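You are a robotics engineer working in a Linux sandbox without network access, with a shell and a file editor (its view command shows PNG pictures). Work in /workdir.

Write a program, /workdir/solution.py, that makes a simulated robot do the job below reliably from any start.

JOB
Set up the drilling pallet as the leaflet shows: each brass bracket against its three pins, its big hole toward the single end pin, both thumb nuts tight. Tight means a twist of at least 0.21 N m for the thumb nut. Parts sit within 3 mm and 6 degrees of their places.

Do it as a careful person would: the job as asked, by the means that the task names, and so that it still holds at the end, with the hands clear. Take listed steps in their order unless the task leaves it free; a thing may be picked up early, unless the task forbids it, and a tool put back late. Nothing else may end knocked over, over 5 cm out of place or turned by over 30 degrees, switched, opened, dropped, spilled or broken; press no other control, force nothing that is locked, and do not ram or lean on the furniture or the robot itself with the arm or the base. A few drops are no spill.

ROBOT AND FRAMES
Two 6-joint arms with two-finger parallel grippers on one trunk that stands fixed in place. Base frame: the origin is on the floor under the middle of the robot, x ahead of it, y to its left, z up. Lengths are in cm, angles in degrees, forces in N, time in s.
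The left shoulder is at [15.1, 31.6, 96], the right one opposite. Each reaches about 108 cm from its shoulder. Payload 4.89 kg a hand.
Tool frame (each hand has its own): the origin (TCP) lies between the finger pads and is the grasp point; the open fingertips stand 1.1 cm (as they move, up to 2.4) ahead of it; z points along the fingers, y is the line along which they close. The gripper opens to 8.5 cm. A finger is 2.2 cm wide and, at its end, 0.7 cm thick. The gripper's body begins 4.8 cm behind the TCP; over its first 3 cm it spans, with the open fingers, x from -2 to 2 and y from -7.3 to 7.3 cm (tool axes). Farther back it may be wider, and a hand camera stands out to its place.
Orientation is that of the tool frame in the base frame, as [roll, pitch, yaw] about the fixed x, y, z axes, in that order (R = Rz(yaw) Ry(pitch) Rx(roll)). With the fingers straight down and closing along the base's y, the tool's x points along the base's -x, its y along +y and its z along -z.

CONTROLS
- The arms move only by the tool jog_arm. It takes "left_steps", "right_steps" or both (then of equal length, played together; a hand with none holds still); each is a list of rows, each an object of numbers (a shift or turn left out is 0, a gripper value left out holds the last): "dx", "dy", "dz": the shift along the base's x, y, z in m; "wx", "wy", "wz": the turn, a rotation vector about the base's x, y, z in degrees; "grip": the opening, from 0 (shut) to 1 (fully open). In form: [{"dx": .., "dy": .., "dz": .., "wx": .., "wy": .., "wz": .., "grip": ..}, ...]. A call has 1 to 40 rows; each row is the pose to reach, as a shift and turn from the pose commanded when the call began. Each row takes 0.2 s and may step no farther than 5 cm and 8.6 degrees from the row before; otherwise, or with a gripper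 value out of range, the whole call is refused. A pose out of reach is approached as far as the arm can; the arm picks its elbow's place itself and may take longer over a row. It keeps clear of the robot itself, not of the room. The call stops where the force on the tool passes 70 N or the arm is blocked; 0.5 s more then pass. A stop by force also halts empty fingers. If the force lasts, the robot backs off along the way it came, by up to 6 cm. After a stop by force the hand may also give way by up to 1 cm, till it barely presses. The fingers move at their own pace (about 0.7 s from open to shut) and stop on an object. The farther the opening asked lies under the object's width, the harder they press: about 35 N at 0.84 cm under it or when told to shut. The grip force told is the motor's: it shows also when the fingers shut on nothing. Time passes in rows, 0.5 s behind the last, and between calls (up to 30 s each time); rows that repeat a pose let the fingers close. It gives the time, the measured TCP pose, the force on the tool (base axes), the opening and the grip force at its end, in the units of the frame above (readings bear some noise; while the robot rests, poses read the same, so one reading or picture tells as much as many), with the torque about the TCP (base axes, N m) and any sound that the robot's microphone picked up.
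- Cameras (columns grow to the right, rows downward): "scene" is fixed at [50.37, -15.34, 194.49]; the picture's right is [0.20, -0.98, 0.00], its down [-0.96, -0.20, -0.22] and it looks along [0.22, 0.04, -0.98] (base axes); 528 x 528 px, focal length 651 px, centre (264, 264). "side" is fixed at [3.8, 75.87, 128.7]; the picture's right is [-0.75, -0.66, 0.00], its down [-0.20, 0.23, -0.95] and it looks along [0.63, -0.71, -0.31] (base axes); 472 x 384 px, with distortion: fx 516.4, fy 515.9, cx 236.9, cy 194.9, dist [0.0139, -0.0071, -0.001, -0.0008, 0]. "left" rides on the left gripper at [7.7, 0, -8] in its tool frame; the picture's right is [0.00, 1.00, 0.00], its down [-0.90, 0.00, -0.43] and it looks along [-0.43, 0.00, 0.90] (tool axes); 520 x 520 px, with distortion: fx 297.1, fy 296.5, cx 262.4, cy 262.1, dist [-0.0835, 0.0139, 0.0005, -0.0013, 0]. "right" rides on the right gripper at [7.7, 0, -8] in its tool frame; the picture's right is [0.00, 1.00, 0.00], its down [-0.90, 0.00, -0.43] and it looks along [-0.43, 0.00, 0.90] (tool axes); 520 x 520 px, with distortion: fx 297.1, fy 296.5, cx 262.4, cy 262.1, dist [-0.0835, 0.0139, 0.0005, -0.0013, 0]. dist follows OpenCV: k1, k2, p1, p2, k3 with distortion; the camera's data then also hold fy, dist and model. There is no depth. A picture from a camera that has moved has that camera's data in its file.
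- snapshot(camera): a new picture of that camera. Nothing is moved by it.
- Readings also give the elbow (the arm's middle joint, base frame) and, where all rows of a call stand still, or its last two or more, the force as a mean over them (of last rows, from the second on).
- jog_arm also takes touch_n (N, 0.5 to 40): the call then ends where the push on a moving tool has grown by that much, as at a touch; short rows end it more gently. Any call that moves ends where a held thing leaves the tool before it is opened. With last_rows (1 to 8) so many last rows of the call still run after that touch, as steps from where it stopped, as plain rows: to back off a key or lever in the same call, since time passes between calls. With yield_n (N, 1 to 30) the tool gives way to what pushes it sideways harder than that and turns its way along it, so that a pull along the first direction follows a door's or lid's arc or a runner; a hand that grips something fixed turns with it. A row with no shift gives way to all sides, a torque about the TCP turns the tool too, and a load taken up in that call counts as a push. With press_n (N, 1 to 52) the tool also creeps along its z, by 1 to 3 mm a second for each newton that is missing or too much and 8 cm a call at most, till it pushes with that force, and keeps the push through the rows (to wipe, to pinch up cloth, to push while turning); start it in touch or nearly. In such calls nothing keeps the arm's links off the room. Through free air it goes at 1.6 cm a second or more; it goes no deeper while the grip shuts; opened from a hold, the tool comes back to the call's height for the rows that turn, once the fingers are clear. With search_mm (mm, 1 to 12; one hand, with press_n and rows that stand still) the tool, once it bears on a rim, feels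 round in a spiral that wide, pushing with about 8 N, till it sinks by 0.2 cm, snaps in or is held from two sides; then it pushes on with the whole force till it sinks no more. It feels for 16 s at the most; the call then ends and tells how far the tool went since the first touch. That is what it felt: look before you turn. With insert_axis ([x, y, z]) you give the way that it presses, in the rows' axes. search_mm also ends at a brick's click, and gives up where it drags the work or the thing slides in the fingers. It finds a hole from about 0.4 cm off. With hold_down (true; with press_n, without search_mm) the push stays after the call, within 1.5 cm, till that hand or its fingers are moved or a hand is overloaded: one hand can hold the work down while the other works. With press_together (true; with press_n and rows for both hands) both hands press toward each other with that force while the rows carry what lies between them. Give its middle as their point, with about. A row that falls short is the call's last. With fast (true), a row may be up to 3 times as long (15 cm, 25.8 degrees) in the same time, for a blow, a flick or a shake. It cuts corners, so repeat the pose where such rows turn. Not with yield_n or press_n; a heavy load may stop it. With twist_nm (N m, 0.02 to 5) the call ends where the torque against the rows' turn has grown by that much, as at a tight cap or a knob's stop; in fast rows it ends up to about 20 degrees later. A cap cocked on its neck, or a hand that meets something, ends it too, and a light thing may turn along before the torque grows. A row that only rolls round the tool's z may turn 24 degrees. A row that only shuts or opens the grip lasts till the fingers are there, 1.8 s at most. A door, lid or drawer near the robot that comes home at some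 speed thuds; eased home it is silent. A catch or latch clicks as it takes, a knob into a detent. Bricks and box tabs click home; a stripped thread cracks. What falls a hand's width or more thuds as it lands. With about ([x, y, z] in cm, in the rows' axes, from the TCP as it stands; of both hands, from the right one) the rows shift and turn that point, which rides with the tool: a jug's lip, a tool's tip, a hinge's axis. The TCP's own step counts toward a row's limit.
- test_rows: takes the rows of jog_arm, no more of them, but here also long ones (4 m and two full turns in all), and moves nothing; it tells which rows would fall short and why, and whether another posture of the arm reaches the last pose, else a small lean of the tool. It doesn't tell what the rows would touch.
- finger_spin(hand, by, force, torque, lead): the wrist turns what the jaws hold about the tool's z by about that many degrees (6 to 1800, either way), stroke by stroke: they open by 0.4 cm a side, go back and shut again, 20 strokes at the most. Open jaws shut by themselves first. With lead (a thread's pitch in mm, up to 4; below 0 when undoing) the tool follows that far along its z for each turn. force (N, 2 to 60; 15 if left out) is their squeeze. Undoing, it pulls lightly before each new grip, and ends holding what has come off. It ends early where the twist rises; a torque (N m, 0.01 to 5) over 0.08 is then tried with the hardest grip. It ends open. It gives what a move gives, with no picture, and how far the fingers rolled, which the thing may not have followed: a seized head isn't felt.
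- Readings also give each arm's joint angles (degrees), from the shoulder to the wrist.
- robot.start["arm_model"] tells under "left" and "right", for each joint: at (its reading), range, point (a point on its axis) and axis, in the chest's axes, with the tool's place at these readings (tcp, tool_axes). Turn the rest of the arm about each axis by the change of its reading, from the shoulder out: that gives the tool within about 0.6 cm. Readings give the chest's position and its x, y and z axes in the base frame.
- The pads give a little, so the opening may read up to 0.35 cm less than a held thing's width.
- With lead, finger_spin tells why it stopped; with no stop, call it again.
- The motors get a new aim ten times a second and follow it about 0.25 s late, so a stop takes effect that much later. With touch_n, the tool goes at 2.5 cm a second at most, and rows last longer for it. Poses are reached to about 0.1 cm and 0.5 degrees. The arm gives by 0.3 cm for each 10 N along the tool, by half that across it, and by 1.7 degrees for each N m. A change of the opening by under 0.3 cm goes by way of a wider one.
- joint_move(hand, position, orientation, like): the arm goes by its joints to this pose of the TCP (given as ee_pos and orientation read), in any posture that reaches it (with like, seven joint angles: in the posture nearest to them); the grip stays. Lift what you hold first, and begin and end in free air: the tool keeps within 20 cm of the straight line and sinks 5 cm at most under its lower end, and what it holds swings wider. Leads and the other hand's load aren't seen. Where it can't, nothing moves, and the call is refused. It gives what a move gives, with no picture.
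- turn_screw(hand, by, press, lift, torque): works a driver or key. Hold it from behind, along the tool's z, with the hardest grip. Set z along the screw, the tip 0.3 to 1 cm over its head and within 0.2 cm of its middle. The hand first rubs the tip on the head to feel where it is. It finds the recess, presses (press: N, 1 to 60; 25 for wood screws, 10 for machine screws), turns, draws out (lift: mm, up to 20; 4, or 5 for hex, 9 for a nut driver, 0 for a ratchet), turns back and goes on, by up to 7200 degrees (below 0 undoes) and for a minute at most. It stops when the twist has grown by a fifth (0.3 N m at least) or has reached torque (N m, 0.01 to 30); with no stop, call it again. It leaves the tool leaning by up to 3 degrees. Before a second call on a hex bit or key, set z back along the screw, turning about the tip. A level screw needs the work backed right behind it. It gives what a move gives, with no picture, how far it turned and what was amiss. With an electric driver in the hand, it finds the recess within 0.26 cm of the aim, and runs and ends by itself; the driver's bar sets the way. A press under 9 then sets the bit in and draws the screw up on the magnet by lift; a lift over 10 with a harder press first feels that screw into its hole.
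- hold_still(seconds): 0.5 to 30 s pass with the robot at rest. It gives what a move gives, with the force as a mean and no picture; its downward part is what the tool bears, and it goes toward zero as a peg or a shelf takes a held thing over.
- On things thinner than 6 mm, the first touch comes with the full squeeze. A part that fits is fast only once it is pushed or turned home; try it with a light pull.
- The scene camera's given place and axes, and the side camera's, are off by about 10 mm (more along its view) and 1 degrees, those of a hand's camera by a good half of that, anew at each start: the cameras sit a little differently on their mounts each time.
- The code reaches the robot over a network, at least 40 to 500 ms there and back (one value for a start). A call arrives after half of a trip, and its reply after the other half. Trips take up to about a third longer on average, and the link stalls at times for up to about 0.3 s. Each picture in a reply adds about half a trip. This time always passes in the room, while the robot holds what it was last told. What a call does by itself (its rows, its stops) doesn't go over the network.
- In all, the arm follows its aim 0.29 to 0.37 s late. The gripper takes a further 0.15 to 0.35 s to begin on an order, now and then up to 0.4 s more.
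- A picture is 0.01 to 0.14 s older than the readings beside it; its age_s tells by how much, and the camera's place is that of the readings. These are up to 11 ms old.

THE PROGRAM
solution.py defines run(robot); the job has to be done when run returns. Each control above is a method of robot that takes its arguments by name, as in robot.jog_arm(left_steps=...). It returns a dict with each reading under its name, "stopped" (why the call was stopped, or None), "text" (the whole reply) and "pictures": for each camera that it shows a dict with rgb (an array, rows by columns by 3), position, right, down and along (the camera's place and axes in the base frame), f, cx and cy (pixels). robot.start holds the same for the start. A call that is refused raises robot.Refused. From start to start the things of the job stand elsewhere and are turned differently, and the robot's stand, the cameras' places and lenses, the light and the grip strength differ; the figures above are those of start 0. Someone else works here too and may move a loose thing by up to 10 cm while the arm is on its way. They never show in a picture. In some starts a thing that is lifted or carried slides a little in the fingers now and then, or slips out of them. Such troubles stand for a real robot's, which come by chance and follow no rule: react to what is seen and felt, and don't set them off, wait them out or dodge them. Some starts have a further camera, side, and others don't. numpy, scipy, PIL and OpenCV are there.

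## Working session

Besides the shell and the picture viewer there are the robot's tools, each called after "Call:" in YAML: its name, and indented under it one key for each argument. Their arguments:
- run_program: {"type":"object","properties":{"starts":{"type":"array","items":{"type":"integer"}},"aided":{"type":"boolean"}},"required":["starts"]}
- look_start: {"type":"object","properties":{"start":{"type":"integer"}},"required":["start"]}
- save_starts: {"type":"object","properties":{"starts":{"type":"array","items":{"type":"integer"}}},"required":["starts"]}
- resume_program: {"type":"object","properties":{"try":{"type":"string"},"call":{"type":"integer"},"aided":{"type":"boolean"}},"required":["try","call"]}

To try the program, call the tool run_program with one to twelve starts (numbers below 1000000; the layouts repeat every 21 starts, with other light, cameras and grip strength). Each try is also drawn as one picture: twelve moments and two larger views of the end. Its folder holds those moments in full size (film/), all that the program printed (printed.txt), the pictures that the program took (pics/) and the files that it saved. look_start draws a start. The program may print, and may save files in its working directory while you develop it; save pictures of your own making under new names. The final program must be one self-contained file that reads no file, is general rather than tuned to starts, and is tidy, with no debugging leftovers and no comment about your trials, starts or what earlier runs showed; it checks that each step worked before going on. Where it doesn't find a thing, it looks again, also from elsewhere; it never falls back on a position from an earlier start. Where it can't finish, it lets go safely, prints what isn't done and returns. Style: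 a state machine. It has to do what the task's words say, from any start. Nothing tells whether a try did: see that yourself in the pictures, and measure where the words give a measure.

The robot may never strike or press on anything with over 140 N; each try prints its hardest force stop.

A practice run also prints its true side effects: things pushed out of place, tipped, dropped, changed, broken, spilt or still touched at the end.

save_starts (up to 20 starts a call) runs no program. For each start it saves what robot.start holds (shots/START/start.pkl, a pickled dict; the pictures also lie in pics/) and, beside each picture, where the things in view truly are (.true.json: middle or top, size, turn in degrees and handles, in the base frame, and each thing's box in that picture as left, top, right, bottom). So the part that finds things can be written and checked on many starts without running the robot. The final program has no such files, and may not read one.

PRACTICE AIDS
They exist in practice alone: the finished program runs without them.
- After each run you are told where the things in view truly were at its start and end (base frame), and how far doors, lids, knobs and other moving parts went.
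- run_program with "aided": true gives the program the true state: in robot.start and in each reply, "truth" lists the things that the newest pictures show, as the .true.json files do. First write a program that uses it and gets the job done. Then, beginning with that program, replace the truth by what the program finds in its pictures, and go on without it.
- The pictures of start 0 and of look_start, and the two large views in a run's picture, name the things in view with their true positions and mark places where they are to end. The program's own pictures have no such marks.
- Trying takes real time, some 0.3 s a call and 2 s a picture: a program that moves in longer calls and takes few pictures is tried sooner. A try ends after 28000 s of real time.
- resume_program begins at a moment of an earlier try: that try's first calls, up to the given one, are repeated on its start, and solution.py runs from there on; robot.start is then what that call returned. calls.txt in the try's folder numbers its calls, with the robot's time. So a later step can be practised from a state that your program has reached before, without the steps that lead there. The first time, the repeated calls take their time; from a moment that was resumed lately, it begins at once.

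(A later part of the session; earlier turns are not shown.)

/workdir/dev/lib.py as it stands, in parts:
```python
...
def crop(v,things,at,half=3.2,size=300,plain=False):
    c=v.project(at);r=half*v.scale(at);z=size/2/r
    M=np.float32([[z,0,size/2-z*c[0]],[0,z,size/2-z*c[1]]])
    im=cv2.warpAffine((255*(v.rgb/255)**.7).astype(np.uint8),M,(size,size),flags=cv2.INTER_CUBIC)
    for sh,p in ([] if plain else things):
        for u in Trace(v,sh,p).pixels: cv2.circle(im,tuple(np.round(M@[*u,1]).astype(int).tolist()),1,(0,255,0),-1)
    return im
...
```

Call:
run_program:
  starts: [119,120,121,122,123,124,125]

```text
start 119: the program ran to its end; ended at 1046 s after 295 calls; force stops 0; side effects: none; picture: runs/033_start119/film.png
truly, at the start (base frame, cm): locating pin middle [78.8, 9.9, 76.3], turned -73.0 degrees; locating pin middle [82.4, 11.1, 76.3], turned -73.0 degrees; locating pin middle [86.1, 12.2, 76.3], turned -73.0 degrees; heel post middle [69.2, -1.2, 77.1], turned -118.0 degrees; rest block middle [73.8, 6.0, 74.6], turned -3.0 degrees; brass bracket middle [72.6, -6.3, 75.8], turned 70.0 degrees; strap clamp middle [81.9, -46.2, 74.6], turned -38.0 degrees; thick washer middle [94.2, 14.7, 76.8], turned -73.0 degrees; locating pin middle [80.0, 6.1, 76.3], turned -73.0 degrees; locating pin middle [83.6, 7.3, 76.3], turned -73.0 degrees; locating pin middle [87.3, 8.4, 76.3], turned -73.0 degrees; heel post middle [67.5, 10.8, 77.1], turned 65.0 degrees; rest block middle [76.8, -35.0, 74.6], turned 16.0 degrees; brass bracket middle [68.9, -25.8, 75.8], turned 146.0 degrees; strap clamp middle [103.8, -46.5, 74.6], turned -161.0 degrees; thick washer middle [95.4, 10.9, 76.8], turned -73.0 degrees
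truly, at the end (base frame, cm): locating pin middle [88.5, -6.5, 76.7], turned -105.0 degrees; locating pin middle [82.3, -4.7, 76.7], turned -135.0 degrees; locating pin middle [86.7, -4.7, 76.7], turned -135.0 degrees; heel post middle [84.5, -20.3, 78.0], turned -72.0 degrees; rest block middle [84.5, -6.5, 76.8], turned 90.0 degrees; brass bracket middle [84.6, -6.4, 79.2], turned -90.0 degrees; strap clamp middle [84.5, -9.9, 81.0], turned -90.0 degrees; thick washer middle [84.4, -9.8, 81.8], turned -91.0 degrees; locating pin middle [82.3, -28.4, 76.7], turned -15.0 degrees; locating pin middle [86.7, -28.4, 76.7], turned -180.0 degrees; locating pin middle [80.5, -26.5, 76.7], turned -119.0 degrees; heel post middle [84.5, -12.7, 78.0], turned 110.0 degrees; rest block middle [84.5, -26.5, 76.8], turned 90.0 degrees; brass bracket middle [84.4, -26.6, 79.2], turned 90.0 degrees; strap clamp middle [84.5, -23.3, 81.0], turned 89.0 degrees; thick washer middle [84.5, -23.4, 81.8], turned -113.0 degrees
Done: the pallet is set up and both thumb nuts are tight.

start 120: the program ran to its end; ended at 1129 s after 362 calls; force stops 0; side effects: none; picture: runs/033_start120/film.png
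truly, at the start (base frame, cm): locating pin middle [79.5, 4.2, 76.3], turned -94.0 degrees; locating pin middle [83.3, 3.9, 76.3], turned -94.0 degrees; locating pin middle [87.1, 3.6, 76.3], turned -94.0 degrees; heel post middle [72.4, -17.5, 77.1], turned -152.0 degrees; rest block middle [71.6, 11.5, 74.6], turned -87.0 degrees; brass bracket middle [65.2, -20.3, 75.8], turned -123.0 degrees; strap clamp middle [76.8, -51.8, 74.6], turned -41.0 degrees; thick washer middle [95.6, 3.0, 76.8], turned -94.0 degrees; locating pin middle [79.2, 0.2, 76.3], turned -94.0 degrees; locating pin middle [83.0, -0.1, 76.3], turned -94.0 degrees; locating pin middle [86.8, -0.4, 76.3], turned -94.0 degrees; heel post middle [66.9, -10.1, 77.1], turned 0.0 degrees; rest block middle [66.6, 4.6, 74.6], turned -109.0 degrees; brass bracket middle [68.1, -30.1, 75.8], turned -57.0 degrees; strap clamp middle [72.5, -37.8, 74.6], turned -35.0 degrees; thick washer middle [95.3, -1.0, 76.8], turned -94.0 degrees
truly, at the end (base frame, cm): locating pin middle [82.3, -9.7, 76.7], turned -34.0 degrees; locating pin middle [86.7, -9.7, 76.7], turned 165.0 degrees; locating pin middle [88.5, -11.5, 76.7], turned -121.0 degrees; heel post middle [84.5, -25.3, 78.0], turned -93.0 degrees; rest block middle [84.5, -11.6, 76.8], turned -90.0 degrees; brass bracket middle [84.6, -11.4, 79.2], turned -90.0 degrees; strap clamp middle [84.5, -28.2, 81.0], turned 90.0 degrees; thick washer middle [84.5, -14.7, 81.8], turned -97.0 degrees; locating pin middle [80.5, -31.5, 76.7], turned -135.0 degrees; locating pin middle [82.3, -33.4, 76.7], turned 151.0 degrees; locating pin middle [86.7, -33.4, 76.7], turned 164.0 degrees; heel post middle [84.5, -17.7, 78.0], turned 61.0 degrees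; rest block middle [84.5, -31.5, 76.8], turned -90.0 degrees; brass bracket middle [84.4, -31.6, 79.2], turned 90.0 degrees; strap clamp middle [84.5, -14.9, 81.0], turned -90.0 degrees; thick washer middle [84.5, -28.3, 81.8], turned -112.0 degrees
Trouble: the right arm was stopped in row 7 (right hand): the held thing left the tool
Trouble: the fingers missed the bracket
Done: the pallet is set up and both thumb nuts are tight.

start 121: the program ran to its end; ended at 1089 s after 320 calls; force stops 0; side effects: none; picture: runs/033_start121/film.png
truly, at the start (base frame, cm): locating pin middle [66.5, -0.5, 76.3], turned -81.0 degrees; locating pin middle [70.2, 0.2, 76.3], turned -81.0 degrees; locating pin middle [74.0, 0.8, 76.3], turned -81.0 degrees; heel post middle [92.9, 5.6, 77.1], turned 57.0 degrees; rest block middle [93.8, 14.8, 74.6], turned 120.0 degrees; brass bracket middle [71.4, -24.6, 75.8], turned 72.0 degrees; strap clamp middle [74.8, -52.6, 74.6], turned 84.0 degrees; thick washer middle [82.4, 2.1, 76.8], turned -81.0 degrees; locating pin middle [67.1, -4.4, 76.3], turned -81.0 degrees; locating pin middle [70.9, -3.8, 76.3], turned -81.0 degrees; locating pin middle [74.6, -3.2, 76.3], turned -81.0 degrees; heel post middle [97.6, -6.1, 77.1], turned -93.0 degrees; rest block middle [67.8, -40.7, 74.6], turned 144.0 degrees; brass bracket middle [71.7, -31.2, 75.8], turned -84.0 degrees; strap clamp middle [85.6, -44.9, 74.6], turned -175.0 degrees; thick washer middle [83.0, -1.8, 76.8], turned -81.0 degrees
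truly, at the end (base frame, cm): locating pin middle [88.5, -11.5, 76.7], turned -105.0 degrees; locating pin middle [86.7, -9.7, 76.7], turned -180.0 degrees; locating pin middle [82.3, -9.7, 76.7], turned -13.0 degrees; heel post middle [84.5, -17.7, 78.0], turned 87.0 degrees; rest block middle [84.5, -11.6, 76.8], turned 90.0 degrees; brass bracket middle [84.6, -11.4, 79.2], turned -90.0 degrees; strap clamp middle [84.5, -28.2, 81.0], turned 90.0 degrees; thick washer middle [84.5, -14.8, 81.8], turned -99.0 degrees; locating pin middle [86.7, -33.4, 76.7], turned 180.0 degrees; locating pin middle [82.3, -33.4, 76.7], turned -30.0 degrees; locating pin middle [80.5, -31.5, 76.7], turned -119.0 degrees; heel post middle [84.5, -25.3, 78.0], turned -167.0 degrees; rest block middle [84.5, -31.5, 76.8], turned 90.0 degrees; brass bracket middle [84.4, -31.6, 79.2], turned 90.0 degrees; strap clamp middle [84.5, -14.8, 81.0], turned -90.0 degrees; thick washer middle [84.4, -28.3, 81.8], turned -136.0 degrees
Trouble: the fingers missed the rest block
Done: the pallet is set up and both thumb nuts are tight.

start 122: the program ran to its end; ended at 1255 s after 321 calls; force stops 0; side effects: none; picture: runs/033_start122/film.png
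truly, at the start (base frame, cm): locating pin middle [81.5, 21.7, 76.3], turned -115.0 degrees; locating pin middle [85.0, 20.1, 76.3], turned -115.0 degrees; locating pin middle [88.4, 18.4, 76.3], turned -115.0 degrees; heel post middle [103.4, -6.1, 77.1], turned 119.0 degrees; rest block middle [71.6, -33.6, 74.6], turned -8.0 degrees; brass bracket middle [76.2, -18.3, 75.8], turned -49.0 degrees; strap clamp middle [84.8, -36.8, 74.6], turned 104.0 degrees; thick washer middle [96.1, 14.8, 76.8], turned -115.0 degrees; locating pin middle [79.8, 18.1, 76.3], turned -115.0 degrees; locating pin middle [83.2, 16.5, 76.3], turned -115.0 degrees; locating pin middle [86.7, 14.8, 76.3], turned -115.0 degrees; heel post middle [74.8, 5.5, 77.1], turned 75.0 degrees; rest block middle [68.1, -16.6, 74.6], turned -178.0 degrees; brass bracket middle [72.8, -26.9, 75.8], turned -96.0 degrees; strap clamp middle [102.5, -20.6, 74.6], turned 175.0 degrees; thick washer middle [94.3, 11.2, 76.8], turned -115.0 degrees
truly, at the end (base frame, cm): locating pin middle [91.7, 0.3, 76.7], turned -180.0 degrees; locating pin middle [87.3, 0.3, 76.7], turned -180.0 degrees; locating pin middle [93.5, -1.6, 76.7], turned -165.0 degrees; heel post middle [89.5, -15.3, 78.0], turned 58.0 degrees; rest block middle [89.5, -21.5, 76.8], turned -90.0 degrees; brass bracket middle [89.6, -1.4, 79.2], turned -90.0 degrees; strap clamp middle [89.4, -18.3, 81.0], turned 89.0 degrees; thick washer middle [89.6, -4.7, 81.8], turned -144.0 degrees; locating pin middle [85.5, -21.5, 76.7], turned -165.0 degrees; locating pin middle [91.7, -23.4, 76.7], turned -58.0 degrees; locating pin middle [87.3, -23.4, 76.7], turned -75.0 degrees; heel post middle [89.5, -7.7, 78.0], turned 120.0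 degrees; rest block middle [89.5, -1.6, 76.8], turned -90.0 degrees; brass bracket middle [89.4, -21.6, 79.2], turned 90.0 degrees; strap clamp middle [89.5, -4.8, 81.0], turned -90.0 degrees; thick washer middle [89.4, -18.4, 81.8], turned -158.0 degrees
Done: the pallet is set up and both thumb nuts are tight.

start 123: the program ran to its end; ended at 1040 s after 315 calls; force stops 0; side effects: none; picture: runs/033_start123/film.png
truly, at the start (base frame, cm): locating pin middle [71.0, 8.2, 76.3], turned -76.0 degrees; locating pin middle [74.7, 9.1, 76.3], turned -76.0 degrees; locating pin middle [78.4, 10.0, 76.3], turned -76.0 degrees; heel post middle [96.3, -10.9, 77.1], turned 128.0 degrees; rest block middle [71.9, -43.2, 74.6], turned -19.0 degrees; brass bracket middle [70.1, -19.2, 75.8], turned -148.0 degrees; strap clamp middle [67.9, -8.7, 74.6], turned -79.0 degrees; thick washer middle [86.6, 12.0, 76.8], turned -76.0 degrees; locating pin middle [71.9, 4.3, 76.3], turned -76.0 degrees; locating pin middle [75.6, 5.2, 76.3], turned -76.0 degrees; locating pin middle [79.3, 6.1, 76.3], turned -76.0 degrees; heel post middle [82.8, 17.1, 77.1], turned 100.0 degrees; rest block middle [63.3, 1.6, 74.6], turned 129.0 degrees; brass bracket middle [72.5, -29.4, 75.8], turned -100.0 degrees; strap clamp middle [95.0, -33.5, 74.6], turned -88.0 degrees; thick washer middle [87.6, 8.1, 76.8], turned -76.0 degrees
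truly, at the end (base frame, cm): locating pin middle [88.5, -6.5, 76.7], turned -104.0 degrees; locating pin middle [82.3, -4.6, 76.7], turned -135.0 degrees; locating pin middle [86.7, -4.6, 76.7], turned -180.0 degrees; heel post middle [84.5, -20.3, 78.0], turned 53.0 degrees; rest block middle [84.5, -26.5, 76.8], turned -89.0 degrees; brass bracket middle [84.6, -6.4, 79.2], turned -90.0 degrees; strap clamp middle [84.4, -9.8, 81.0], turned -90.0 degrees; thick washer middle [84.5, -9.7, 81.8], turned -96.0 degrees; locating pin middle [82.3, -28.4, 76.7], turned -27.0 degrees; locating pin middle [86.7, -28.4, 76.7], turned 180.0 degrees; locating pin middle [80.5, -26.5, 76.7], turned -119.0 degrees; heel post middle [84.5, -12.7, 78.0], turned 130.0 degrees; rest block middle [84.5, -6.5, 76.8], turned 90.0 degrees; brass bracket middle [84.4, -26.6, 79.2], turned 90.0 degrees; strap clamp middle [84.5, -23.2, 81.0], turned 90.0 degrees; thick washer middle [84.5, -23.3, 81.8], turned -112.0 degrees
Done: the pallet is set up and both thumb nuts are tight.

start 124: the program ran to its end; ended at 1255 s after 400 calls; force stops 0; side effects: none; picture: runs/033_start124/film.png
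truly, at the start (base frame, cm): locating pin middle [68.2, 8.4, 76.3], turned -51.0 degrees; locating pin middle [71.2, 10.8, 76.3], turned -51.0 degrees; locating pin middle [74.1, 13.2, 76.3], turned -51.0 degrees; heel post middle [62.9, -1.3, 77.1], turned 49.0 degrees; rest block middle [68.1, -22.9, 74.6], turned 36.0 degrees; brass bracket middle [70.4, -14.6, 75.8], turned -61.0 degrees; strap clamp middle [68.0, -36.6, 74.6], turned -154.0 degrees; thick washer middle [80.8, 18.4, 76.8], turned -51.0 degrees; locating pin middle [70.7, 5.3, 76.3], turned -51.0 degrees; locating pin middle [73.6, 7.7, 76.3], turned -51.0 degrees; locating pin middle [76.6, 10.0, 76.3], turned -51.0 degrees; heel post middle [68.9, -8.6, 77.1], turned -44.0 degrees; rest block middle [97.9, -16.4, 74.6], turned -97.0 degrees; brass bracket middle [68.6, -30.1, 75.8], turned -87.0 degrees; strap clamp middle [82.8, -44.2, 74.6], turned 101.0 degrees; thick washer middle [83.3, 15.3, 76.8], turned -51.0 degrees
truly, at the end (base frame, cm): locating pin middle [80.5, -26.5, 76.7], turned -90.0 degrees; locating pin middle [86.7, -4.7, 76.7], turned 30.0 degrees; locating pin middle [82.3, -4.7, 76.7], turned -120.0 degrees; heel post middle [84.5, -12.7, 78.0], turned 94.0 degrees; rest block middle [84.5, -26.6, 76.8], turned 90.0 degrees; brass bracket middle [84.6, -6.4, 79.2], turned -90.0 degrees; strap clamp middle [84.5, -9.8, 81.0], turned -90.0 degrees; thick washer middle [84.6, -9.7, 81.8], turned -76.0 degrees; locating pin middle [86.7, -28.4, 76.7], turned -150.0 degrees; locating pin middle [82.3, -28.4, 76.7], turned 16.0 degrees; locating pin middle [88.5, -6.5, 76.7], turned -76.0 degrees; heel post middle [84.5, -20.3, 78.0], turned 17.0 degrees; rest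 block middle [84.5, -6.6, 76.8], turned -90.0 degrees; brass bracket middle [84.4, -26.6, 79.2], turned 90.0 degrees; strap clamp middle [84.5, -23.2, 81.0], turned 90.0 degrees; thick washer middle [84.4, -23.4, 81.8], turned -114.0 degrees
Trouble: the fingers missed the locating pin
Trouble: the thumb nut is not where it was
Done: the pallet is set up and both thumb nuts are tight.

start 125: the program ran to its end; ended at 1057 s after 329 calls; force stops 0; side effects: none; picture: runs/033_start125/film.png
truly, at the start (base frame, cm): locating pin middle [84.9, 15.3, 76.3], turned -97.0 degrees; locating pin middle [88.7, 14.9, 76.3], turned -97.0 degrees; locating pin middle [92.5, 14.4, 76.3], turned -97.0 degrees; heel post middle [68.4, -6.5, 77.1], turned 42.0 degrees; rest block middle [71.2, -21.3, 74.6], turned -95.0 degrees; brass bracket middle [75.8, -16.0, 75.8], turned -104.0 degrees; strap clamp middle [85.2, -38.4, 74.6], turned -62.0 degrees; thick washer middle [100.9, 13.4, 76.8], turned -97.0 degrees; locating pin middle [77.7, 14.5, 75.9], turned -58.0 degrees; locating pin middle [88.2, 10.9, 76.3], turned -97.0 degrees; locating pin middle [92.0, 10.4, 76.3], turned -97.0 degrees; heel post middle [93.5, 24.0, 77.1], turned -152.0 degrees; rest block middle [75.8, -34.2, 74.6], turned 60.0 degrees; brass bracket middle [76.4, -10.2, 75.8], turned -102.0 degrees; strap clamp middle [75.6, -43.2, 74.6], turned -158.0 degrees; thick washer middle [100.5, 9.4, 76.8], turned -97.0 degrees
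truly, at the end (base frame, cm): locating pin middle [87.3, 0.3, 76.7], turned -164.0 degrees; locating pin middle [91.7, 0.3, 76.7], turned -135.0 degrees; locating pin middle [93.5, -1.5, 76.7], turned -150.0 degrees; heel post middle [89.5, -15.3, 78.0], turned 103.0 degrees; rest block middle [89.5, -1.6, 76.8], turned -90.0 degrees; brass bracket middle [89.4, -21.6, 79.2], turned 90.0 degrees; strap clamp middle [89.5, -4.9, 81.0], turned -89.0 degrees; thick washer middle [89.5, -4.8, 81.8], turned -90.0 degrees; locating pin middle [91.7, -23.4, 76.7], turned -162.0 degrees; locating pin middle [85.5, -21.5, 76.7], turned -149.0 degrees; locating pin middle [87.3, -23.4, 76.7], turned -89.0 degrees; heel post middle [89.5, -7.7, 78.0], turned -135.0 degrees; rest block middle [89.5, -21.6, 76.8], turned 90.0 degrees; brass bracket middle [89.6, -1.4, 79.2], turned -90.0 degrees; strap clamp middle [89.4, -18.3, 81.0], turned 90.0 degrees; thick washer middle [89.6, -18.3, 81.8], turned -142.0 degrees
Done: the pallet is set up and both thumb nuts are tight.
```

```bash
cd /workdir; ls runs/033_start120 runs/033_start120/film; tail -c 2500 runs/033_start120/calls.txt; cat dev/sp
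```

```text
runs/033_start120:
calls.txt
film
film.png
pics
printed.txt
solution.py

runs/033_start120/film:
00_0s.png
01_29s.png
02_56s.png
03_130s.png
04_191s.png
05_241s.png
06_339s.png
07_414s.png
08_566s.png
09_850s.png
10_996s.png
11_1129s.png
41 554.7 s jog_arm
242 557.2 s jog_arm
243 559.0 s jog_arm
244 560.6 s jog_arm
245 560.8 s snapshot
246 566.1 s jog_arm
247 566.3 s snapshot
248 569.3 s jog_arm
249 571.1 s jog_arm
250 572.4 s jog_arm
251 577.3 s jog_arm
252 579.1 s jog_arm
253 582.4 s jog_arm
254 584.0 s jog_arm
255 585.5 s jog_arm
256 585.7 s snapshot
257 591.3 s jog_arm
258 591.5 s snapshot
259 594.5 s jog_arm
260 595.6 s jog_arm
261 597.4 s jog_arm
262 598.8 s jog_arm
263 602.3 s jog_arm
264 604.1 s jog_arm
265 605.3 s jog_arm
266 606.5 s jog_arm
267 609.5 s jog_arm
268 611.1 s jog_arm
269 612.7 s jog_arm
270 613.0 s snapshot
271 620.0 s jog_arm
272 620.2 s snapshot
273 623.3 s jog_arm
274 625.0 s jog_arm
275 626.4 s jog_arm
276 628.2 s jog_arm
277 631.9 s jog_arm
278 633.9 s jog_arm
279 635.4 s jog_arm
280 638.2 s jog_arm
281 639.8 s jog_arm
282 641.4 s jog_arm
283 641.6 s snapshot
284 647.0 s jog_arm
285 651.2 s jog_arm
286 651.5 s snapshot
287 654.5 s jog_arm
288 656.3 s jog_arm
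289 657.7 s jog_arm
290 659.5 s jog_arm
291 662.5 s jog_arm
292 664.5 s jog_arm
293 666.8 s jog_arm
294 668.2 s jog_arm
295 669.8 s jog_arm
296 670.0 s snapshot
297 676.4 s jog_arm
298 680.6 s jog_arm
299 680.8 s snapshot
300 683.6 s jog_arm
301 685.6 s jog_arm
302 686.8 s jog_arm
303 692.7 s jog_arm
304 694.9 s jog_arm
305 696.3 s jog_arm
306 697.9 s jog_arm
307 698.0 s snapshot
308 704.0 s jog_arm
309 704.2 s snapshot
310 707.0 s jog_arm
311 709.0 s jog_arm
312 710.4 s jog_arm
313 713.3 s jog_arm
314 715.1 s jog_arm
315 716.4 s jog_arm
316 717.8 s jog_arm
317 780.9 s finger_spin
318 782.1 s jog_arm
319 783.3 s jog_arm
320 784.5 s jog_arm
321 785.9 s jog_arm
322 787.3 s jog_arm
323 849.9 s finger_spin
324 851.1 s jog_arm
325 852.3 s jog_arm
326 854.3 s jog_arm
327 855.7 s jog_arm
328 893.3 s finger_spin
329 905.8 s finger_spin
330 907.2 s jog_arm
331 908.8 s jog_arm
332 911.1 s jog_arm
333 912.3 s jog_arm
334 913.9 s jog_arm
335 914.1 s snapshot
336 918.2 s jog_arm
337 918.4 s snapshot
338 921.3 s jog_arm
339 923.2 s jog_arm
340 924.4 s jog_arm
341 925.8 s jog_arm
342 928.7 s jog_arm
343 930.7 s jog_arm
344 932.0 s jog_arm
345 933.3 s jog_arm
346 996.1 s finger_spin
347 997.3 s jog_arm
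348 999.3 s jog_arm
349 1000.6 s jog_arm
350 1063.6 s finger_spin
351 1064.8 s jog_arm
352 1066.2 s jog_arm
353 1067.6 s jog_arm
354 1104.1 s finger_spin
355 1116.9 s finger_spin
356 1118.3 s jog_arm
357 1119.9 s jog_arm
358 1122.2 s jog_arm
359 1123.8 s jog_arm
360 1125.4 s jog_arm
361 1125.5 s snapshot
362 1129.3 s jog_arm
#!/usr/bin/env python3
# sp RUN : spins and gauges in short
import sys,glob,re
for f in sorted(glob.glob(f'/workdir/runs/{int(sys.argv[1]):03d}_*/log.txt')):
    o=[]
    for l in open(f,errors='ignore'):
        m=re.search(r"'torque': ([\d.]+).*'fingers rolled': ([-\d.]+), 'strokes': (\d+)",l)
        if m: o.append(f"{m[1][1:]}:{float(m[2]):.0f}/{m[3]}"+('!' if 'rose' in l else ''))
        if 'gauged' in l: o.append('G'+l.split()[-1]+' |')
    print(f.split('/')[3],*o)
```

View /workdir/runs/033_start120/film.png

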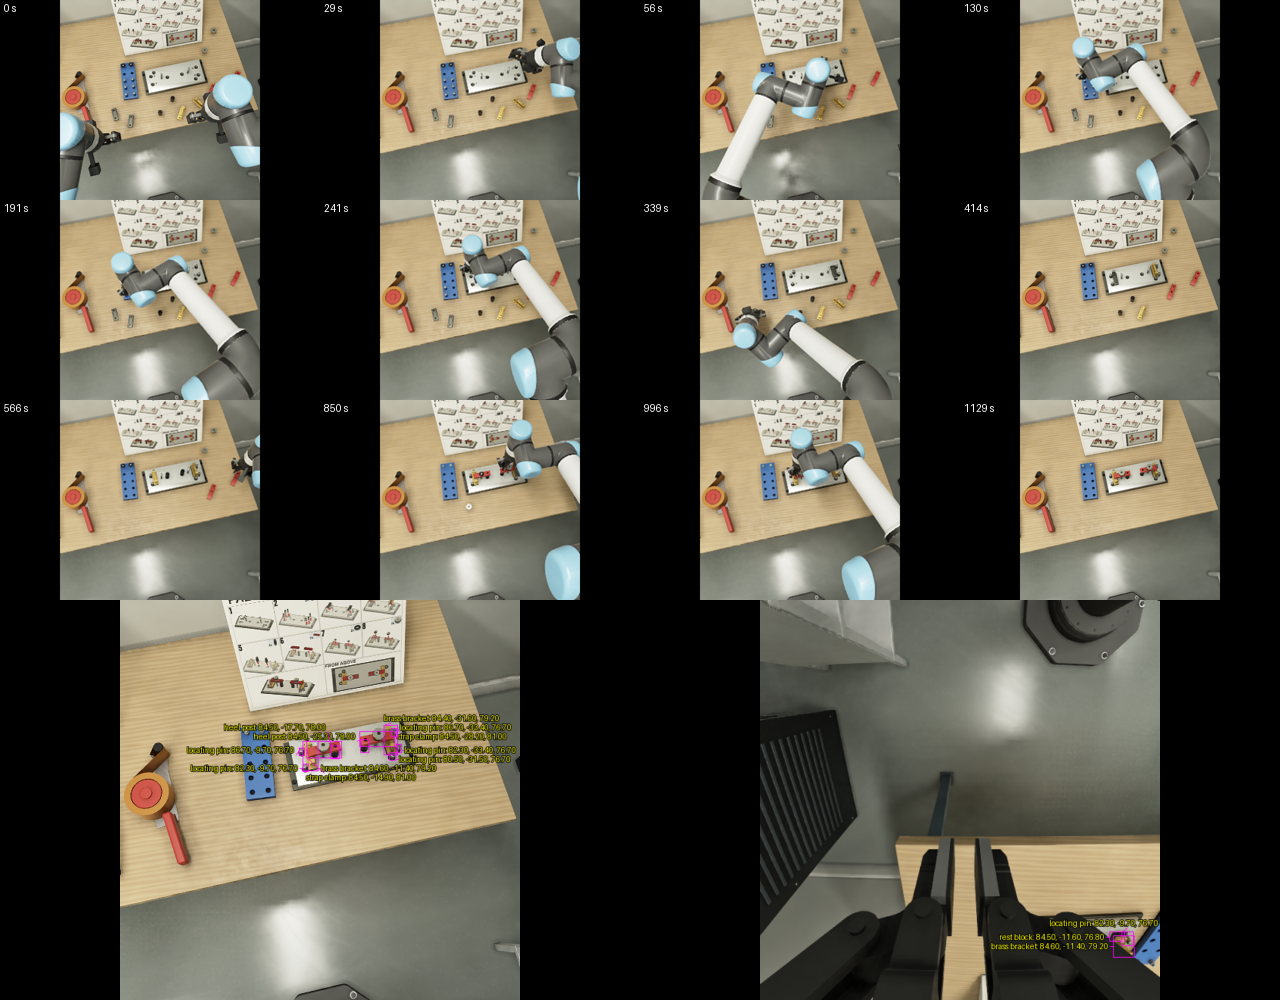

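```bash
cd /workdir && cat > dev/last <<'E'
#!/usr/bin/env python3
# last RUN : contact sheet of last hand picture + end scene crop of each try
import sys,glob,re
from PIL import Image,ImageDraw
ds=sorted(glob.glob(f'/workdir/runs/{int(sys.argv[1]):03d}_*'))
W=4;S=400;im=Image.new('RGB',(W*S,-(-len(ds)//W)*(S+260)))
for i,d in enumerate(ds):
    p=sorted(glob.glob(d+'/pics/*.png'),key=lambda f:int(re.match(r'\d+',f.split('/')[-1])[0]))[-1]
    x,y=i%W*S,i//W*(S+260)
    im.paste(Image.open(p).crop((60,60,460,460)),(x,y))
    e=Image.open(sorted(glob.glob(d+'/film/*.png'))[-1])
    im.paste(e.crop((64,70,464,330)),(x,y+S))
    ImageDraw.Draw(im).text((x+4,y+4),d.split('_')[-1]+' '+p.split('/')[-1],fill=(255,0,255))
    c=[l.split() for l in open(d+'/calls.txt')]
    print(d.split('/')[-1],[round(float(b[1])-float(a[1])) for a,b in zip(c,c[1:]) if b[-1]=='finger_spin'])
im.save(f'/workdir/v/last_{sys.argv[1]}.png')
E
chmod +x dev/last; dev/last 33
```

```text
033_start119 [67, 67, 40, 13, 67, 66, 39, 14]
033_start120 [63, 63, 38, 12, 63, 63, 36, 13]
033_start121 [67, 65, 39, 13, 64, 65, 40, 13]
033_start122 [66, 66, 40, 13, 66, 66, 39, 14]
033_start123 [64, 65, 38, 13, 65, 66, 38, 13]
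033_start124 [66, 67, 40, 13, 65, 66, 38, 13]
033_start125 [66, 66, 38, 20, 13, 64, 66, 39, 11, 20]
```

View /workdir/v/last_33.png

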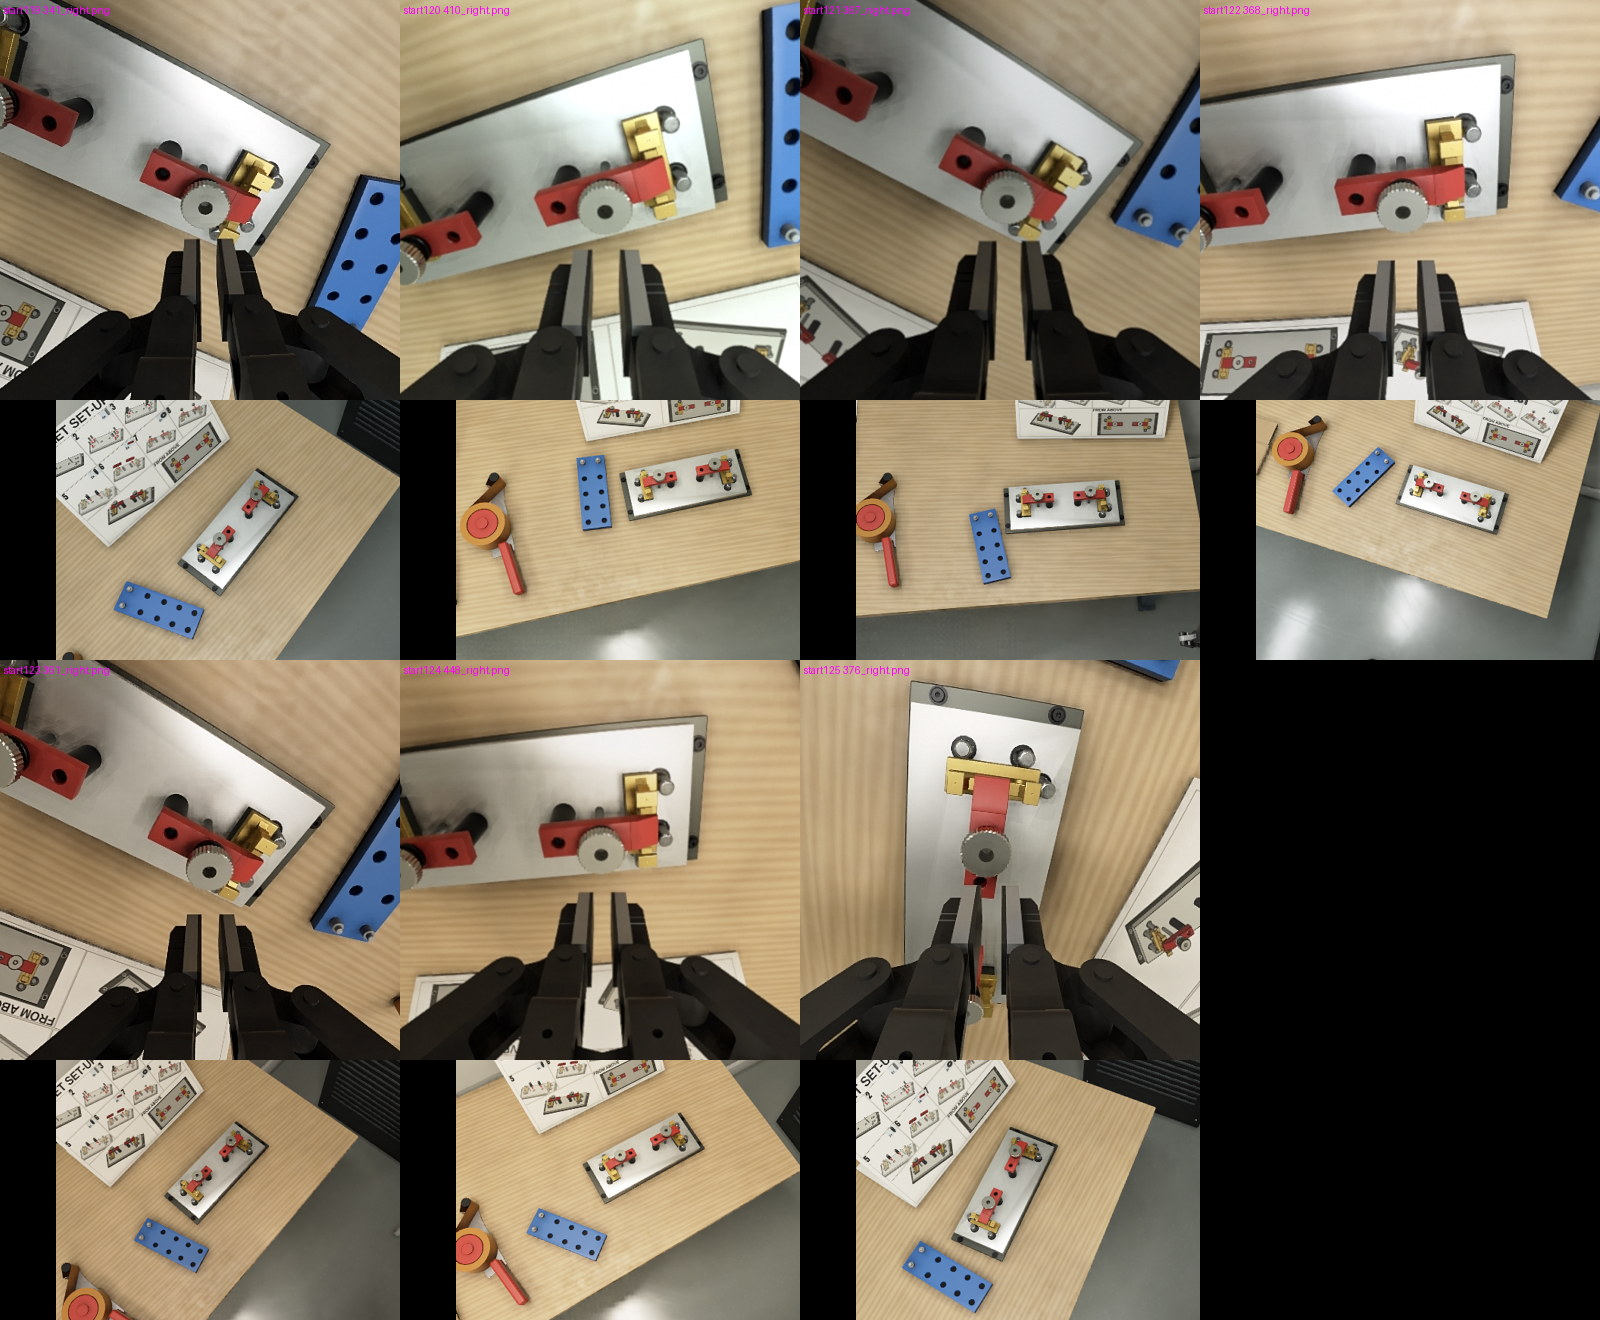

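Call:
run_program:
  starts: [210,211,212,213,214,215,216]

```text
start 210: the program ran to its end; ended at 1026 s after 311 calls; force stops 0; side effects: none; picture: runs/034_start210/film.png
truly, at the start (base frame, cm): locating pin middle [86.1, 16.4, 76.3], turned -86.0 degrees; locating pin middle [89.9, 16.6, 76.3], turned -86.0 degrees; locating pin middle [93.7, 16.9, 76.3], turned -86.0 degrees; heel post middle [75.6, 0.6, 77.1], turned 161.0 degrees; rest block middle [67.7, -21.1, 74.6], turned -47.0 degrees; brass bracket middle [76.9, -15.3, 75.8], turned -94.0 degrees; strap clamp middle [100.0, -22.5, 74.6], turned -99.0 degrees; thick washer middle [102.1, 17.5, 76.8], turned -86.0 degrees; locating pin middle [86.3, 12.4, 76.3], turned -86.0 degrees; locating pin middle [90.1, 12.6, 76.3], turned -86.0 degrees; locating pin middle [93.9, 12.9, 76.3], turned -86.0 degrees; heel post middle [70.8, 10.1, 77.1], turned -160.0 degrees; rest block middle [73.7, -39.2, 74.6], turned 144.0 degrees; brass bracket middle [76.8, -27.0, 75.8], turned -63.0 degrees; strap clamp middle [76.6, -7.9, 74.6], turned -144.0 degrees; thick washer middle [102.4, 13.5, 76.8], turned -86.0 degrees
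truly, at the end (base frame, cm): locating pin middle [93.5, -1.5, 76.7], turned -135.0 degrees; locating pin middle [91.7, 0.3, 76.7], turned -119.0 degrees; locating pin middle [87.3, 0.3, 76.7], turned -150.0 degrees; heel post middle [89.5, -15.3, 78.0], turned -139.0 degrees; rest block middle [89.5, -1.6, 76.8], turned -90.0 degrees; brass bracket middle [89.6, -1.4, 79.2], turned -90.0 degrees; strap clamp middle [89.5, -4.8, 81.0], turned -90.0 degrees; thick washer middle [89.5, -4.7, 81.8], turned -82.0 degrees; locating pin middle [91.7, -23.4, 76.7], turned -28.0 degrees; locating pin middle [87.3, -23.4, 76.7], turned -74.0 degrees; locating pin middle [85.5, -21.5, 76.7], turned -120.0 degrees; heel post middle [89.5, -7.7, 78.0], turned -115.0 degrees; rest block middle [89.5, -21.5, 76.8], turned 90.0 degrees; brass bracket middle [89.4, -21.6, 79.2], turned 90.0 degrees; strap clamp middle [89.6, -18.2, 81.0], turned 90.0 degrees; thick washer middle [89.5, -18.4, 81.8], turned -95.0 degrees
Done: the pallet is set up and both thumb nuts are tight.

start 211: the program ran to its end; ended at 1286 s after 428 calls; force stops 0; side effects: none; picture: runs/034_start211/film.png
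truly, at the start (base frame, cm): locating pin middle [71.3, 5.3, 76.3], turned -72.0 degrees; locating pin middle [74.9, 6.5, 76.3], turned -72.0 degrees; locating pin middle [78.5, 7.7, 76.3], turned -72.0 degrees; heel post middle [94.4, -0.4, 77.1], turned 167.0 degrees; rest block middle [89.0, 16.4, 74.6], turned 88.0 degrees; brass bracket middle [65.2, -17.2, 75.8], turned -104.0 degrees; strap clamp middle [70.3, -35.5, 74.6], turned 54.0 degrees; thick washer middle [86.6, 10.4, 76.8], turned -72.0 degrees; locating pin middle [72.5, 1.5, 76.3], turned -72.0 degrees; locating pin middle [76.1, 2.7, 76.3], turned -72.0 degrees; locating pin middle [79.8, 3.9, 76.3], turned -72.0 degrees; heel post middle [99.2, -15.3, 77.1], turned 43.0 degrees; rest block middle [67.0, -44.3, 74.6], turned -10.0 degrees; brass bracket middle [78.6, -36.1, 75.8], turned -99.0 degrees; strap clamp middle [87.8, -46.5, 74.6], turned 57.0 degrees; thick washer middle [87.8, 6.6, 76.8], turned -72.0 degrees
truly, at the end (base frame, cm): locating pin middle [88.5, -6.5, 76.7], turned -105.0 degrees; locating pin middle [82.3, -4.6, 76.7], turned -13.0 degrees; locating pin middle [86.7, -4.7, 76.7], turned 16.0 degrees; heel post middle [84.5, -12.7, 78.0], turned -18.0 degrees; rest block middle [84.5, -6.5, 76.8], turned 91.0 degrees; brass bracket middle [84.4, -26.5, 79.2], turned 92.0 degrees; strap clamp middle [84.6, -23.2, 81.0], turned 90.0 degrees; thick washer middle [84.5, -9.7, 81.8], turned -97.0 degrees; locating pin middle [82.3, -28.4, 76.7], turned -2.0 degrees; locating pin middle [86.7, -28.3, 76.7], turned 0.0 degrees; locating pin middle [80.5, -26.5, 76.7], turned -103.0 degrees; heel post middle [84.5, -20.3, 78.0], turned -32.0 degrees; rest block middle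 [84.5, -26.5, 76.8], turned 90.0 degrees; brass bracket middle [84.6, -6.4, 79.2], turned -90.0 degrees; strap clamp middle [84.5, -9.8, 81.0], turned -90.0 degrees; thick washer middle [84.5, -23.3, 81.8], turned -113.0 degrees
Trouble: the right arm was stopped in row 12 (right hand): the held thing left the tool
Trouble: the heel post slipped
Trouble: the right arm was stopped in row 13 (right hand): the held thing left the tool
Done: the pallet is set up and both thumb nuts are tight.

start 212: the program ran to its end; ended at 1106 s after 325 calls; force stops 0; side effects: none; picture: runs/034_start212/film.png
truly, at the start (base frame, cm): locating pin middle [66.9, 14.0, 76.3], turned -98.0 degrees; locating pin middle [70.7, 13.4, 76.3], turned -98.0 degrees; locating pin middle [74.4, 12.9, 76.3], turned -98.0 degrees; heel post middle [102.2, 19.8, 77.1], turned 63.0 degrees; rest block middle [72.7, -11.4, 74.6], turned 41.0 degrees; brass bracket middle [66.0, -21.3, 75.8], turned -88.0 degrees; strap clamp middle [84.2, -43.7, 74.6], turned 11.0 degrees; thick washer middle [82.9, 11.7, 76.8], turned -98.0 degrees; locating pin middle [66.4, 10.0, 76.3], turned -98.0 degrees; locating pin middle [70.1, 9.5, 76.3], turned -98.0 degrees; locating pin middle [73.9, 8.9, 76.3], turned -98.0 degrees; heel post middle [93.9, -9.2, 77.1], turned 27.0 degrees; rest block middle [63.5, -28.7, 74.6], turned -155.0 degrees; brass bracket middle [70.4, -27.6, 75.8], turned -171.0 degrees; strap clamp middle [97.5, -33.6, 74.6], turned -22.0 degrees; thick washer middle [82.3, 7.7, 76.8], turned -98.0 degrees
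truly, at the end (base frame, cm): locating pin middle [86.7, -4.6, 76.7], turned -30.0 degrees; locating pin middle [82.3, -4.6, 76.7], turned -43.0 degrees; locating pin middle [88.5, -6.5, 76.7], turned -135.0 degrees; heel post middle [84.5, -12.7, 78.0], turned 93.0 degrees; rest block middle [84.5, -6.5, 76.8], turned 90.0 degrees; brass bracket middle [84.6, -6.4, 79.2], turned -90.0 degrees; strap clamp middle [84.5, -23.2, 81.0], turned 90.0 degrees; thick washer middle [84.5, -9.7, 81.8], turned -98.0 degrees; locating pin middle [80.5, -26.5, 76.7], turned -150.0 degrees; locating pin middle [86.7, -28.4, 76.7], turned 152.0 degrees; locating pin middle [82.3, -28.4, 76.7], turned -45.0 degrees; heel post middle [84.5, -20.3, 78.0], turned -49.0 degrees; rest block middle [84.5, -26.5, 76.8], turned -90.0 degrees; brass bracket middle [84.4, -26.6, 79.2], turned 90.0 degrees; strap clamp middle [84.5, -9.8, 81.0], turned -90.0 degrees; thick washer middle [84.5, -23.3, 81.8], turned -135.0 degrees
Done: the pallet is set up and both thumb nuts are tight.

start 213: the program ran to its end; ended at 1071 s after 341 calls; force stops 0; side effects: none; picture: runs/034_start213/film.png
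truly, at the start (base frame, cm): locating pin middle [74.6, 13.0, 76.3], turned -78.0 degrees; locating pin middle [78.3, 13.8, 76.3], turned -78.0 degrees; locating pin middle [82.0, 14.7, 76.3], turned -78.0 degrees; heel post middle [89.8, 4.1, 77.1], turned 170.0 degrees; rest block middle [88.3, -38.3, 74.6], turned 141.0 degrees; brass bracket middle [68.9, -13.8, 75.8], turned -86.0 degrees; strap clamp middle [96.6, -32.9, 74.6], turned 101.0 degrees; thick washer middle [90.4, 16.5, 76.8], turned -78.0 degrees; locating pin middle [75.5, 9.1, 76.3], turned -78.0 degrees; locating pin middle [79.2, 9.9, 76.3], turned -78.0 degrees; locating pin middle [82.9, 10.7, 76.3], turned -78.0 degrees; heel post middle [99.0, -15.8, 77.1], turned 100.0 degrees; rest block middle [96.5, -4.5, 74.6], turned 26.0 degrees; brass bracket middle [67.4, -30.7, 75.8], turned -20.0 degrees; strap clamp middle [98.1, -24.9, 74.6], turned 12.0 degrees; thick washer middle [91.2, 12.6, 76.8], turned -78.0 degrees
truly, at the end (base frame, cm): locating pin middle [88.5, -6.5, 76.7], turned -106.0 degrees; locating pin middle [86.7, -4.7, 76.7], turned 179.0 degrees; locating pin middle [82.3, -4.7, 76.7], turned -134.0 degrees; heel post middle [84.5, -12.7, 78.0], turned -145.0 degrees; rest block middle [84.5, -26.5, 76.8], turned 90.0 degrees; brass bracket middle [84.6, -6.5, 79.2], turned -90.0 degrees; strap clamp middle [84.5, -23.2, 81.0], turned 90.0 degrees; thick washer middle [84.5, -9.7, 81.8], turned -96.0 degrees; locating pin middle [86.7, -28.4, 76.7], turned 180.0 degrees; locating pin middle [82.3, -28.4, 76.7], turned -33.0 degrees; locating pin middle [80.5, -26.5, 76.7], turned -119.0 degrees; heel post middle [84.5, -20.3, 78.0], turned 25.0 degrees; rest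 block middle [84.5, -6.5, 76.8], turned 90.0 degrees; brass bracket middle [84.4, -26.6, 79.2], turned 90.0 degrees; strap clamp middle [84.5, -9.8, 81.0], turned -90.0 degrees; thick washer middle [84.5, -23.3, 81.8], turned -114.0 degrees
Done: the pallet is set up and both thumb nuts are tight.

start 214: the program ran to its end; ended at 1591 s after 456 calls; force stops 0; side effects: none; picture: runs/034_start214/film.png
truly, at the start (base frame, cm): locating pin middle [78.7, 7.3, 76.3], turned -65.0 degrees; locating pin middle [82.2, 8.9, 76.3], turned -65.0 degrees; locating pin middle [85.7, 10.5, 76.3], turned -65.0 degrees; heel post middle [65.0, 2.0, 77.1], turned 101.0 degrees; rest block middle [97.9, -18.3, 74.6], turned 131.0 degrees; brass bracket middle [66.5, -14.5, 75.8], turned -105.0 degrees; strap clamp middle [100.5, -39.7, 74.6], turned 90.0 degrees; thick washer middle [93.4, 14.1, 76.8], turned -65.0 degrees; locating pin middle [80.4, 3.7, 76.3], turned -65.0 degrees; locating pin middle [83.9, 5.3, 76.3], turned -65.0 degrees; locating pin middle [87.3, 6.9, 76.3], turned -65.0 degrees; heel post middle [67.7, -6.2, 77.1], turned 171.0 degrees; rest block middle [73.5, -5.0, 74.6], turned -154.0 degrees; brass bracket middle [67.0, -20.1, 75.8], turned -92.0 degrees; strap clamp middle [80.8, -43.7, 74.6], turned -110.0 degrees; thick washer middle [95.0, 10.4, 76.8], turned -65.0 degrees
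truly, at the end (base frame, cm): locating pin middle [88.5, -6.5, 76.7], turned -90.0 degrees; locating pin middle [82.3, -4.7, 76.7], turned 35.0 degrees; locating pin middle [86.7, -4.7, 76.7], turned -23.0 degrees; heel post middle [84.5, -12.7, 78.0], turned 146.0 degrees; rest block middle [84.5, -26.5, 76.8], turned 90.0 degrees; brass bracket middle [84.6, -6.4, 79.2], turned -90.0 degrees; strap clamp middle [84.5, -9.8, 81.0], turned -90.0 degrees; thick washer middle [84.5, -9.7, 81.8], turned -97.0 degrees; locating pin middle [82.3, -28.4, 76.7], turned -15.0 degrees; locating pin middle [86.7, -28.4, 76.7], turned -163.0 degrees; locating pin middle [80.5, -26.5, 76.7], turned -103.0 degrees; heel post middle [84.5, -20.3, 78.0], turned -128.0 degrees; rest block middle [84.5, -6.5, 76.8], turned 90.0 degrees; brass bracket middle [84.4, -26.6, 79.2], turned 90.0 degrees; strap clamp middle [84.5, -23.2, 81.0], turned 90.0 degrees; thick washer middle [84.5, -23.4, 81.8], turned -112.0 degrees
Trouble: the left arm was stopped in row 10 (left hand): the held thing left the tool
Trouble: the left arm was stopped in row 10 (left hand): the held thing left the tool
Trouble: the right arm was stopped in row 12 (right hand): the held thing left the tool
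Done: the pallet is set up and both thumb nuts are tight.

start 215: the program ran to its end; ended at 1197 s after 320 calls; force stops 0; side effects: none; picture: runs/034_start215/film.png
truly, at the start (base frame, cm): locating pin middle [77.7, 19.0, 76.3], turned -89.0 degrees; locating pin middle [81.5, 19.0, 76.3], turned -89.0 degrees; locating pin middle [85.2, 19.1, 76.3], turned -89.0 degrees; heel post middle [89.8, 25.0, 77.1], turned -178.0 degrees; rest block middle [78.6, -0.7, 74.6], turned -161.0 degrees; brass bracket middle [76.9, -11.3, 75.8], turned -66.0 degrees; strap clamp middle [75.7, -32.9, 74.6], turned 63.0 degrees; thick washer middle [93.7, 19.2, 76.8], turned -89.0 degrees; locating pin middle [77.7, 15.0, 76.3], turned -89.0 degrees; locating pin middle [81.5, 15.0, 76.3], turned -89.0 degrees; locating pin middle [85.3, 15.1, 76.3], turned -89.0 degrees; heel post middle [101.2, -4.2, 77.1], turned 167.0 degrees; rest block middle [75.1, 8.7, 74.6], turned -110.0 degrees; brass bracket middle [70.3, -20.2, 75.8], turned 56.0 degrees; strap clamp middle [100.7, -13.5, 74.6], turned -132.0 degrees; thick washer middle [93.8, 15.2, 76.8], turned -89.0 degrees
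truly, at the end (base frame, cm): locating pin middle [93.5, -1.5, 76.7], turned -105.0 degrees; locating pin middle [91.7, 0.3, 76.7], turned -120.0 degrees; locating pin middle [87.3, 0.3, 76.7], turned -150.0 degrees; heel post middle [89.5, -7.8, 78.0], turned 166.0 degrees; rest block middle [89.5, -21.5, 76.8], turned 90.0 degrees; brass bracket middle [89.6, -1.4, 79.2], turned -90.0 degrees; strap clamp middle [89.5, -18.2, 81.0], turned 90.0 degrees; thick washer middle [89.5, -4.7, 81.8], turned -111.0 degrees; locating pin middle [91.7, -23.4, 76.7], turned 165.0 degrees; locating pin middle [87.3, -23.4, 76.7], turned -44.0 degrees; locating pin middle [85.5, -21.5, 76.7], turned -136.0 degrees; heel post middle [89.5, -15.3, 78.0], turned 91.0 degrees; rest block middle [89.5, -1.6, 76.8], turned -90.0 degrees; brass bracket middle [89.4, -21.6, 79.2], turned 90.0 degrees; strap clamp middle [89.5, -4.9, 81.0], turned -90.0 degrees; thick washer middle [89.5, -18.4, 81.8], turned -120.0 degrees
Done: the pallet is set up and both thumb nuts are tight.

start 216: the program ran to its end; ended at 1076 s after 312 calls; force stops 0; side effects: none; picture: runs/034_start216/film.png
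truly, at the start (base frame, cm): locating pin middle [74.5, 13.3, 76.3], turned -94.0 degrees; locating pin middle [78.3, 13.1, 76.3], turned -94.0 degrees; locating pin middle [82.1, 12.9, 76.3], turned -94.0 degrees; heel post middle [102.5, 22.3, 77.1], turned 67.0 degrees; rest block middle [65.9, 9.6, 74.6], turned 109.0 degrees; brass bracket middle [72.7, -11.6, 75.8], turned -100.0 degrees; strap clamp middle [76.4, -35.4, 74.6], turned -164.0 degrees; thick washer middle [90.6, 12.4, 76.8], turned -94.0 degrees; locating pin middle [74.3, 9.3, 76.3], turned -94.0 degrees; locating pin middle [78.1, 9.1, 76.3], turned -94.0 degrees; locating pin middle [81.9, 8.9, 76.3], turned -94.0 degrees; heel post middle [95.5, -3.9, 77.1], turned 128.0 degrees; rest block middle [64.4, -14.0, 74.6], turned 90.0 degrees; brass bracket middle [70.5, -21.1, 75.8], turned -76.0 degrees; strap clamp middle [87.4, -37.5, 74.6], turned -137.0 degrees; thick washer middle [90.4, 8.4, 76.8], turned -94.0 degrees
truly, at the end (base frame, cm): locating pin middle [82.3, 0.3, 76.7], turned -150.0 degrees; locating pin middle [86.7, 0.3, 76.7], turned -150.0 degrees; locating pin middle [88.5, -1.6, 76.7], turned -74.0 degrees; heel post middle [84.5, -7.8, 78.0], turned -8.0 degrees; rest block middle [84.5, -1.5, 76.8], turned 90.0 degrees; brass bracket middle [84.6, -1.4, 79.2], turned -90.0 degrees; strap clamp middle [84.5, -4.8, 81.0], turned -90.0 degrees; thick washer middle [84.5, -4.7, 81.8], turned -120.0 degrees; locating pin middle [80.5, -21.5, 76.7], turned -135.0 degrees; locating pin middle [82.3, -23.4, 76.7], turned -30.0 degrees; locating pin middle [86.7, -23.4, 76.7], turned 164.0 degrees; heel post middle [84.5, -15.3, 78.0], turned 38.0 degrees; rest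 block middle [84.5, -21.5, 76.8], turned 90.0 degrees; brass bracket middle [84.4, -21.6, 79.2], turned 90.0 degrees; strap clamp middle [84.6, -18.3, 81.0], turned 90.0 degrees; thick washer middle [84.5, -18.4, 81.8], turned -101.0 degrees
Trouble: the thumb nut is not where it was
Done: the pallet is set up and both thumb nuts are tight.
```

```bash
cd /workdir; dev/last 34
```

```text
034_start210 [65, 65, 40, 13, 65, 65, 38, 13]
034_start211 [65, 64, 37, 12, 63, 63, 38, 12]
034_start212 [66, 66, 39, 13, 65, 64, 39, 13]
034_start213 [63, 64, 37, 12, 64, 65, 37, 13]
034_start214 [65, 65, 39, 13, 64, 64, 38, 13]
034_start215 [68, 68, 40, 31, 13, 66, 66, 40, 18]
034_start216 [64, 65, 38, 13, 65, 65, 38, 13]
```

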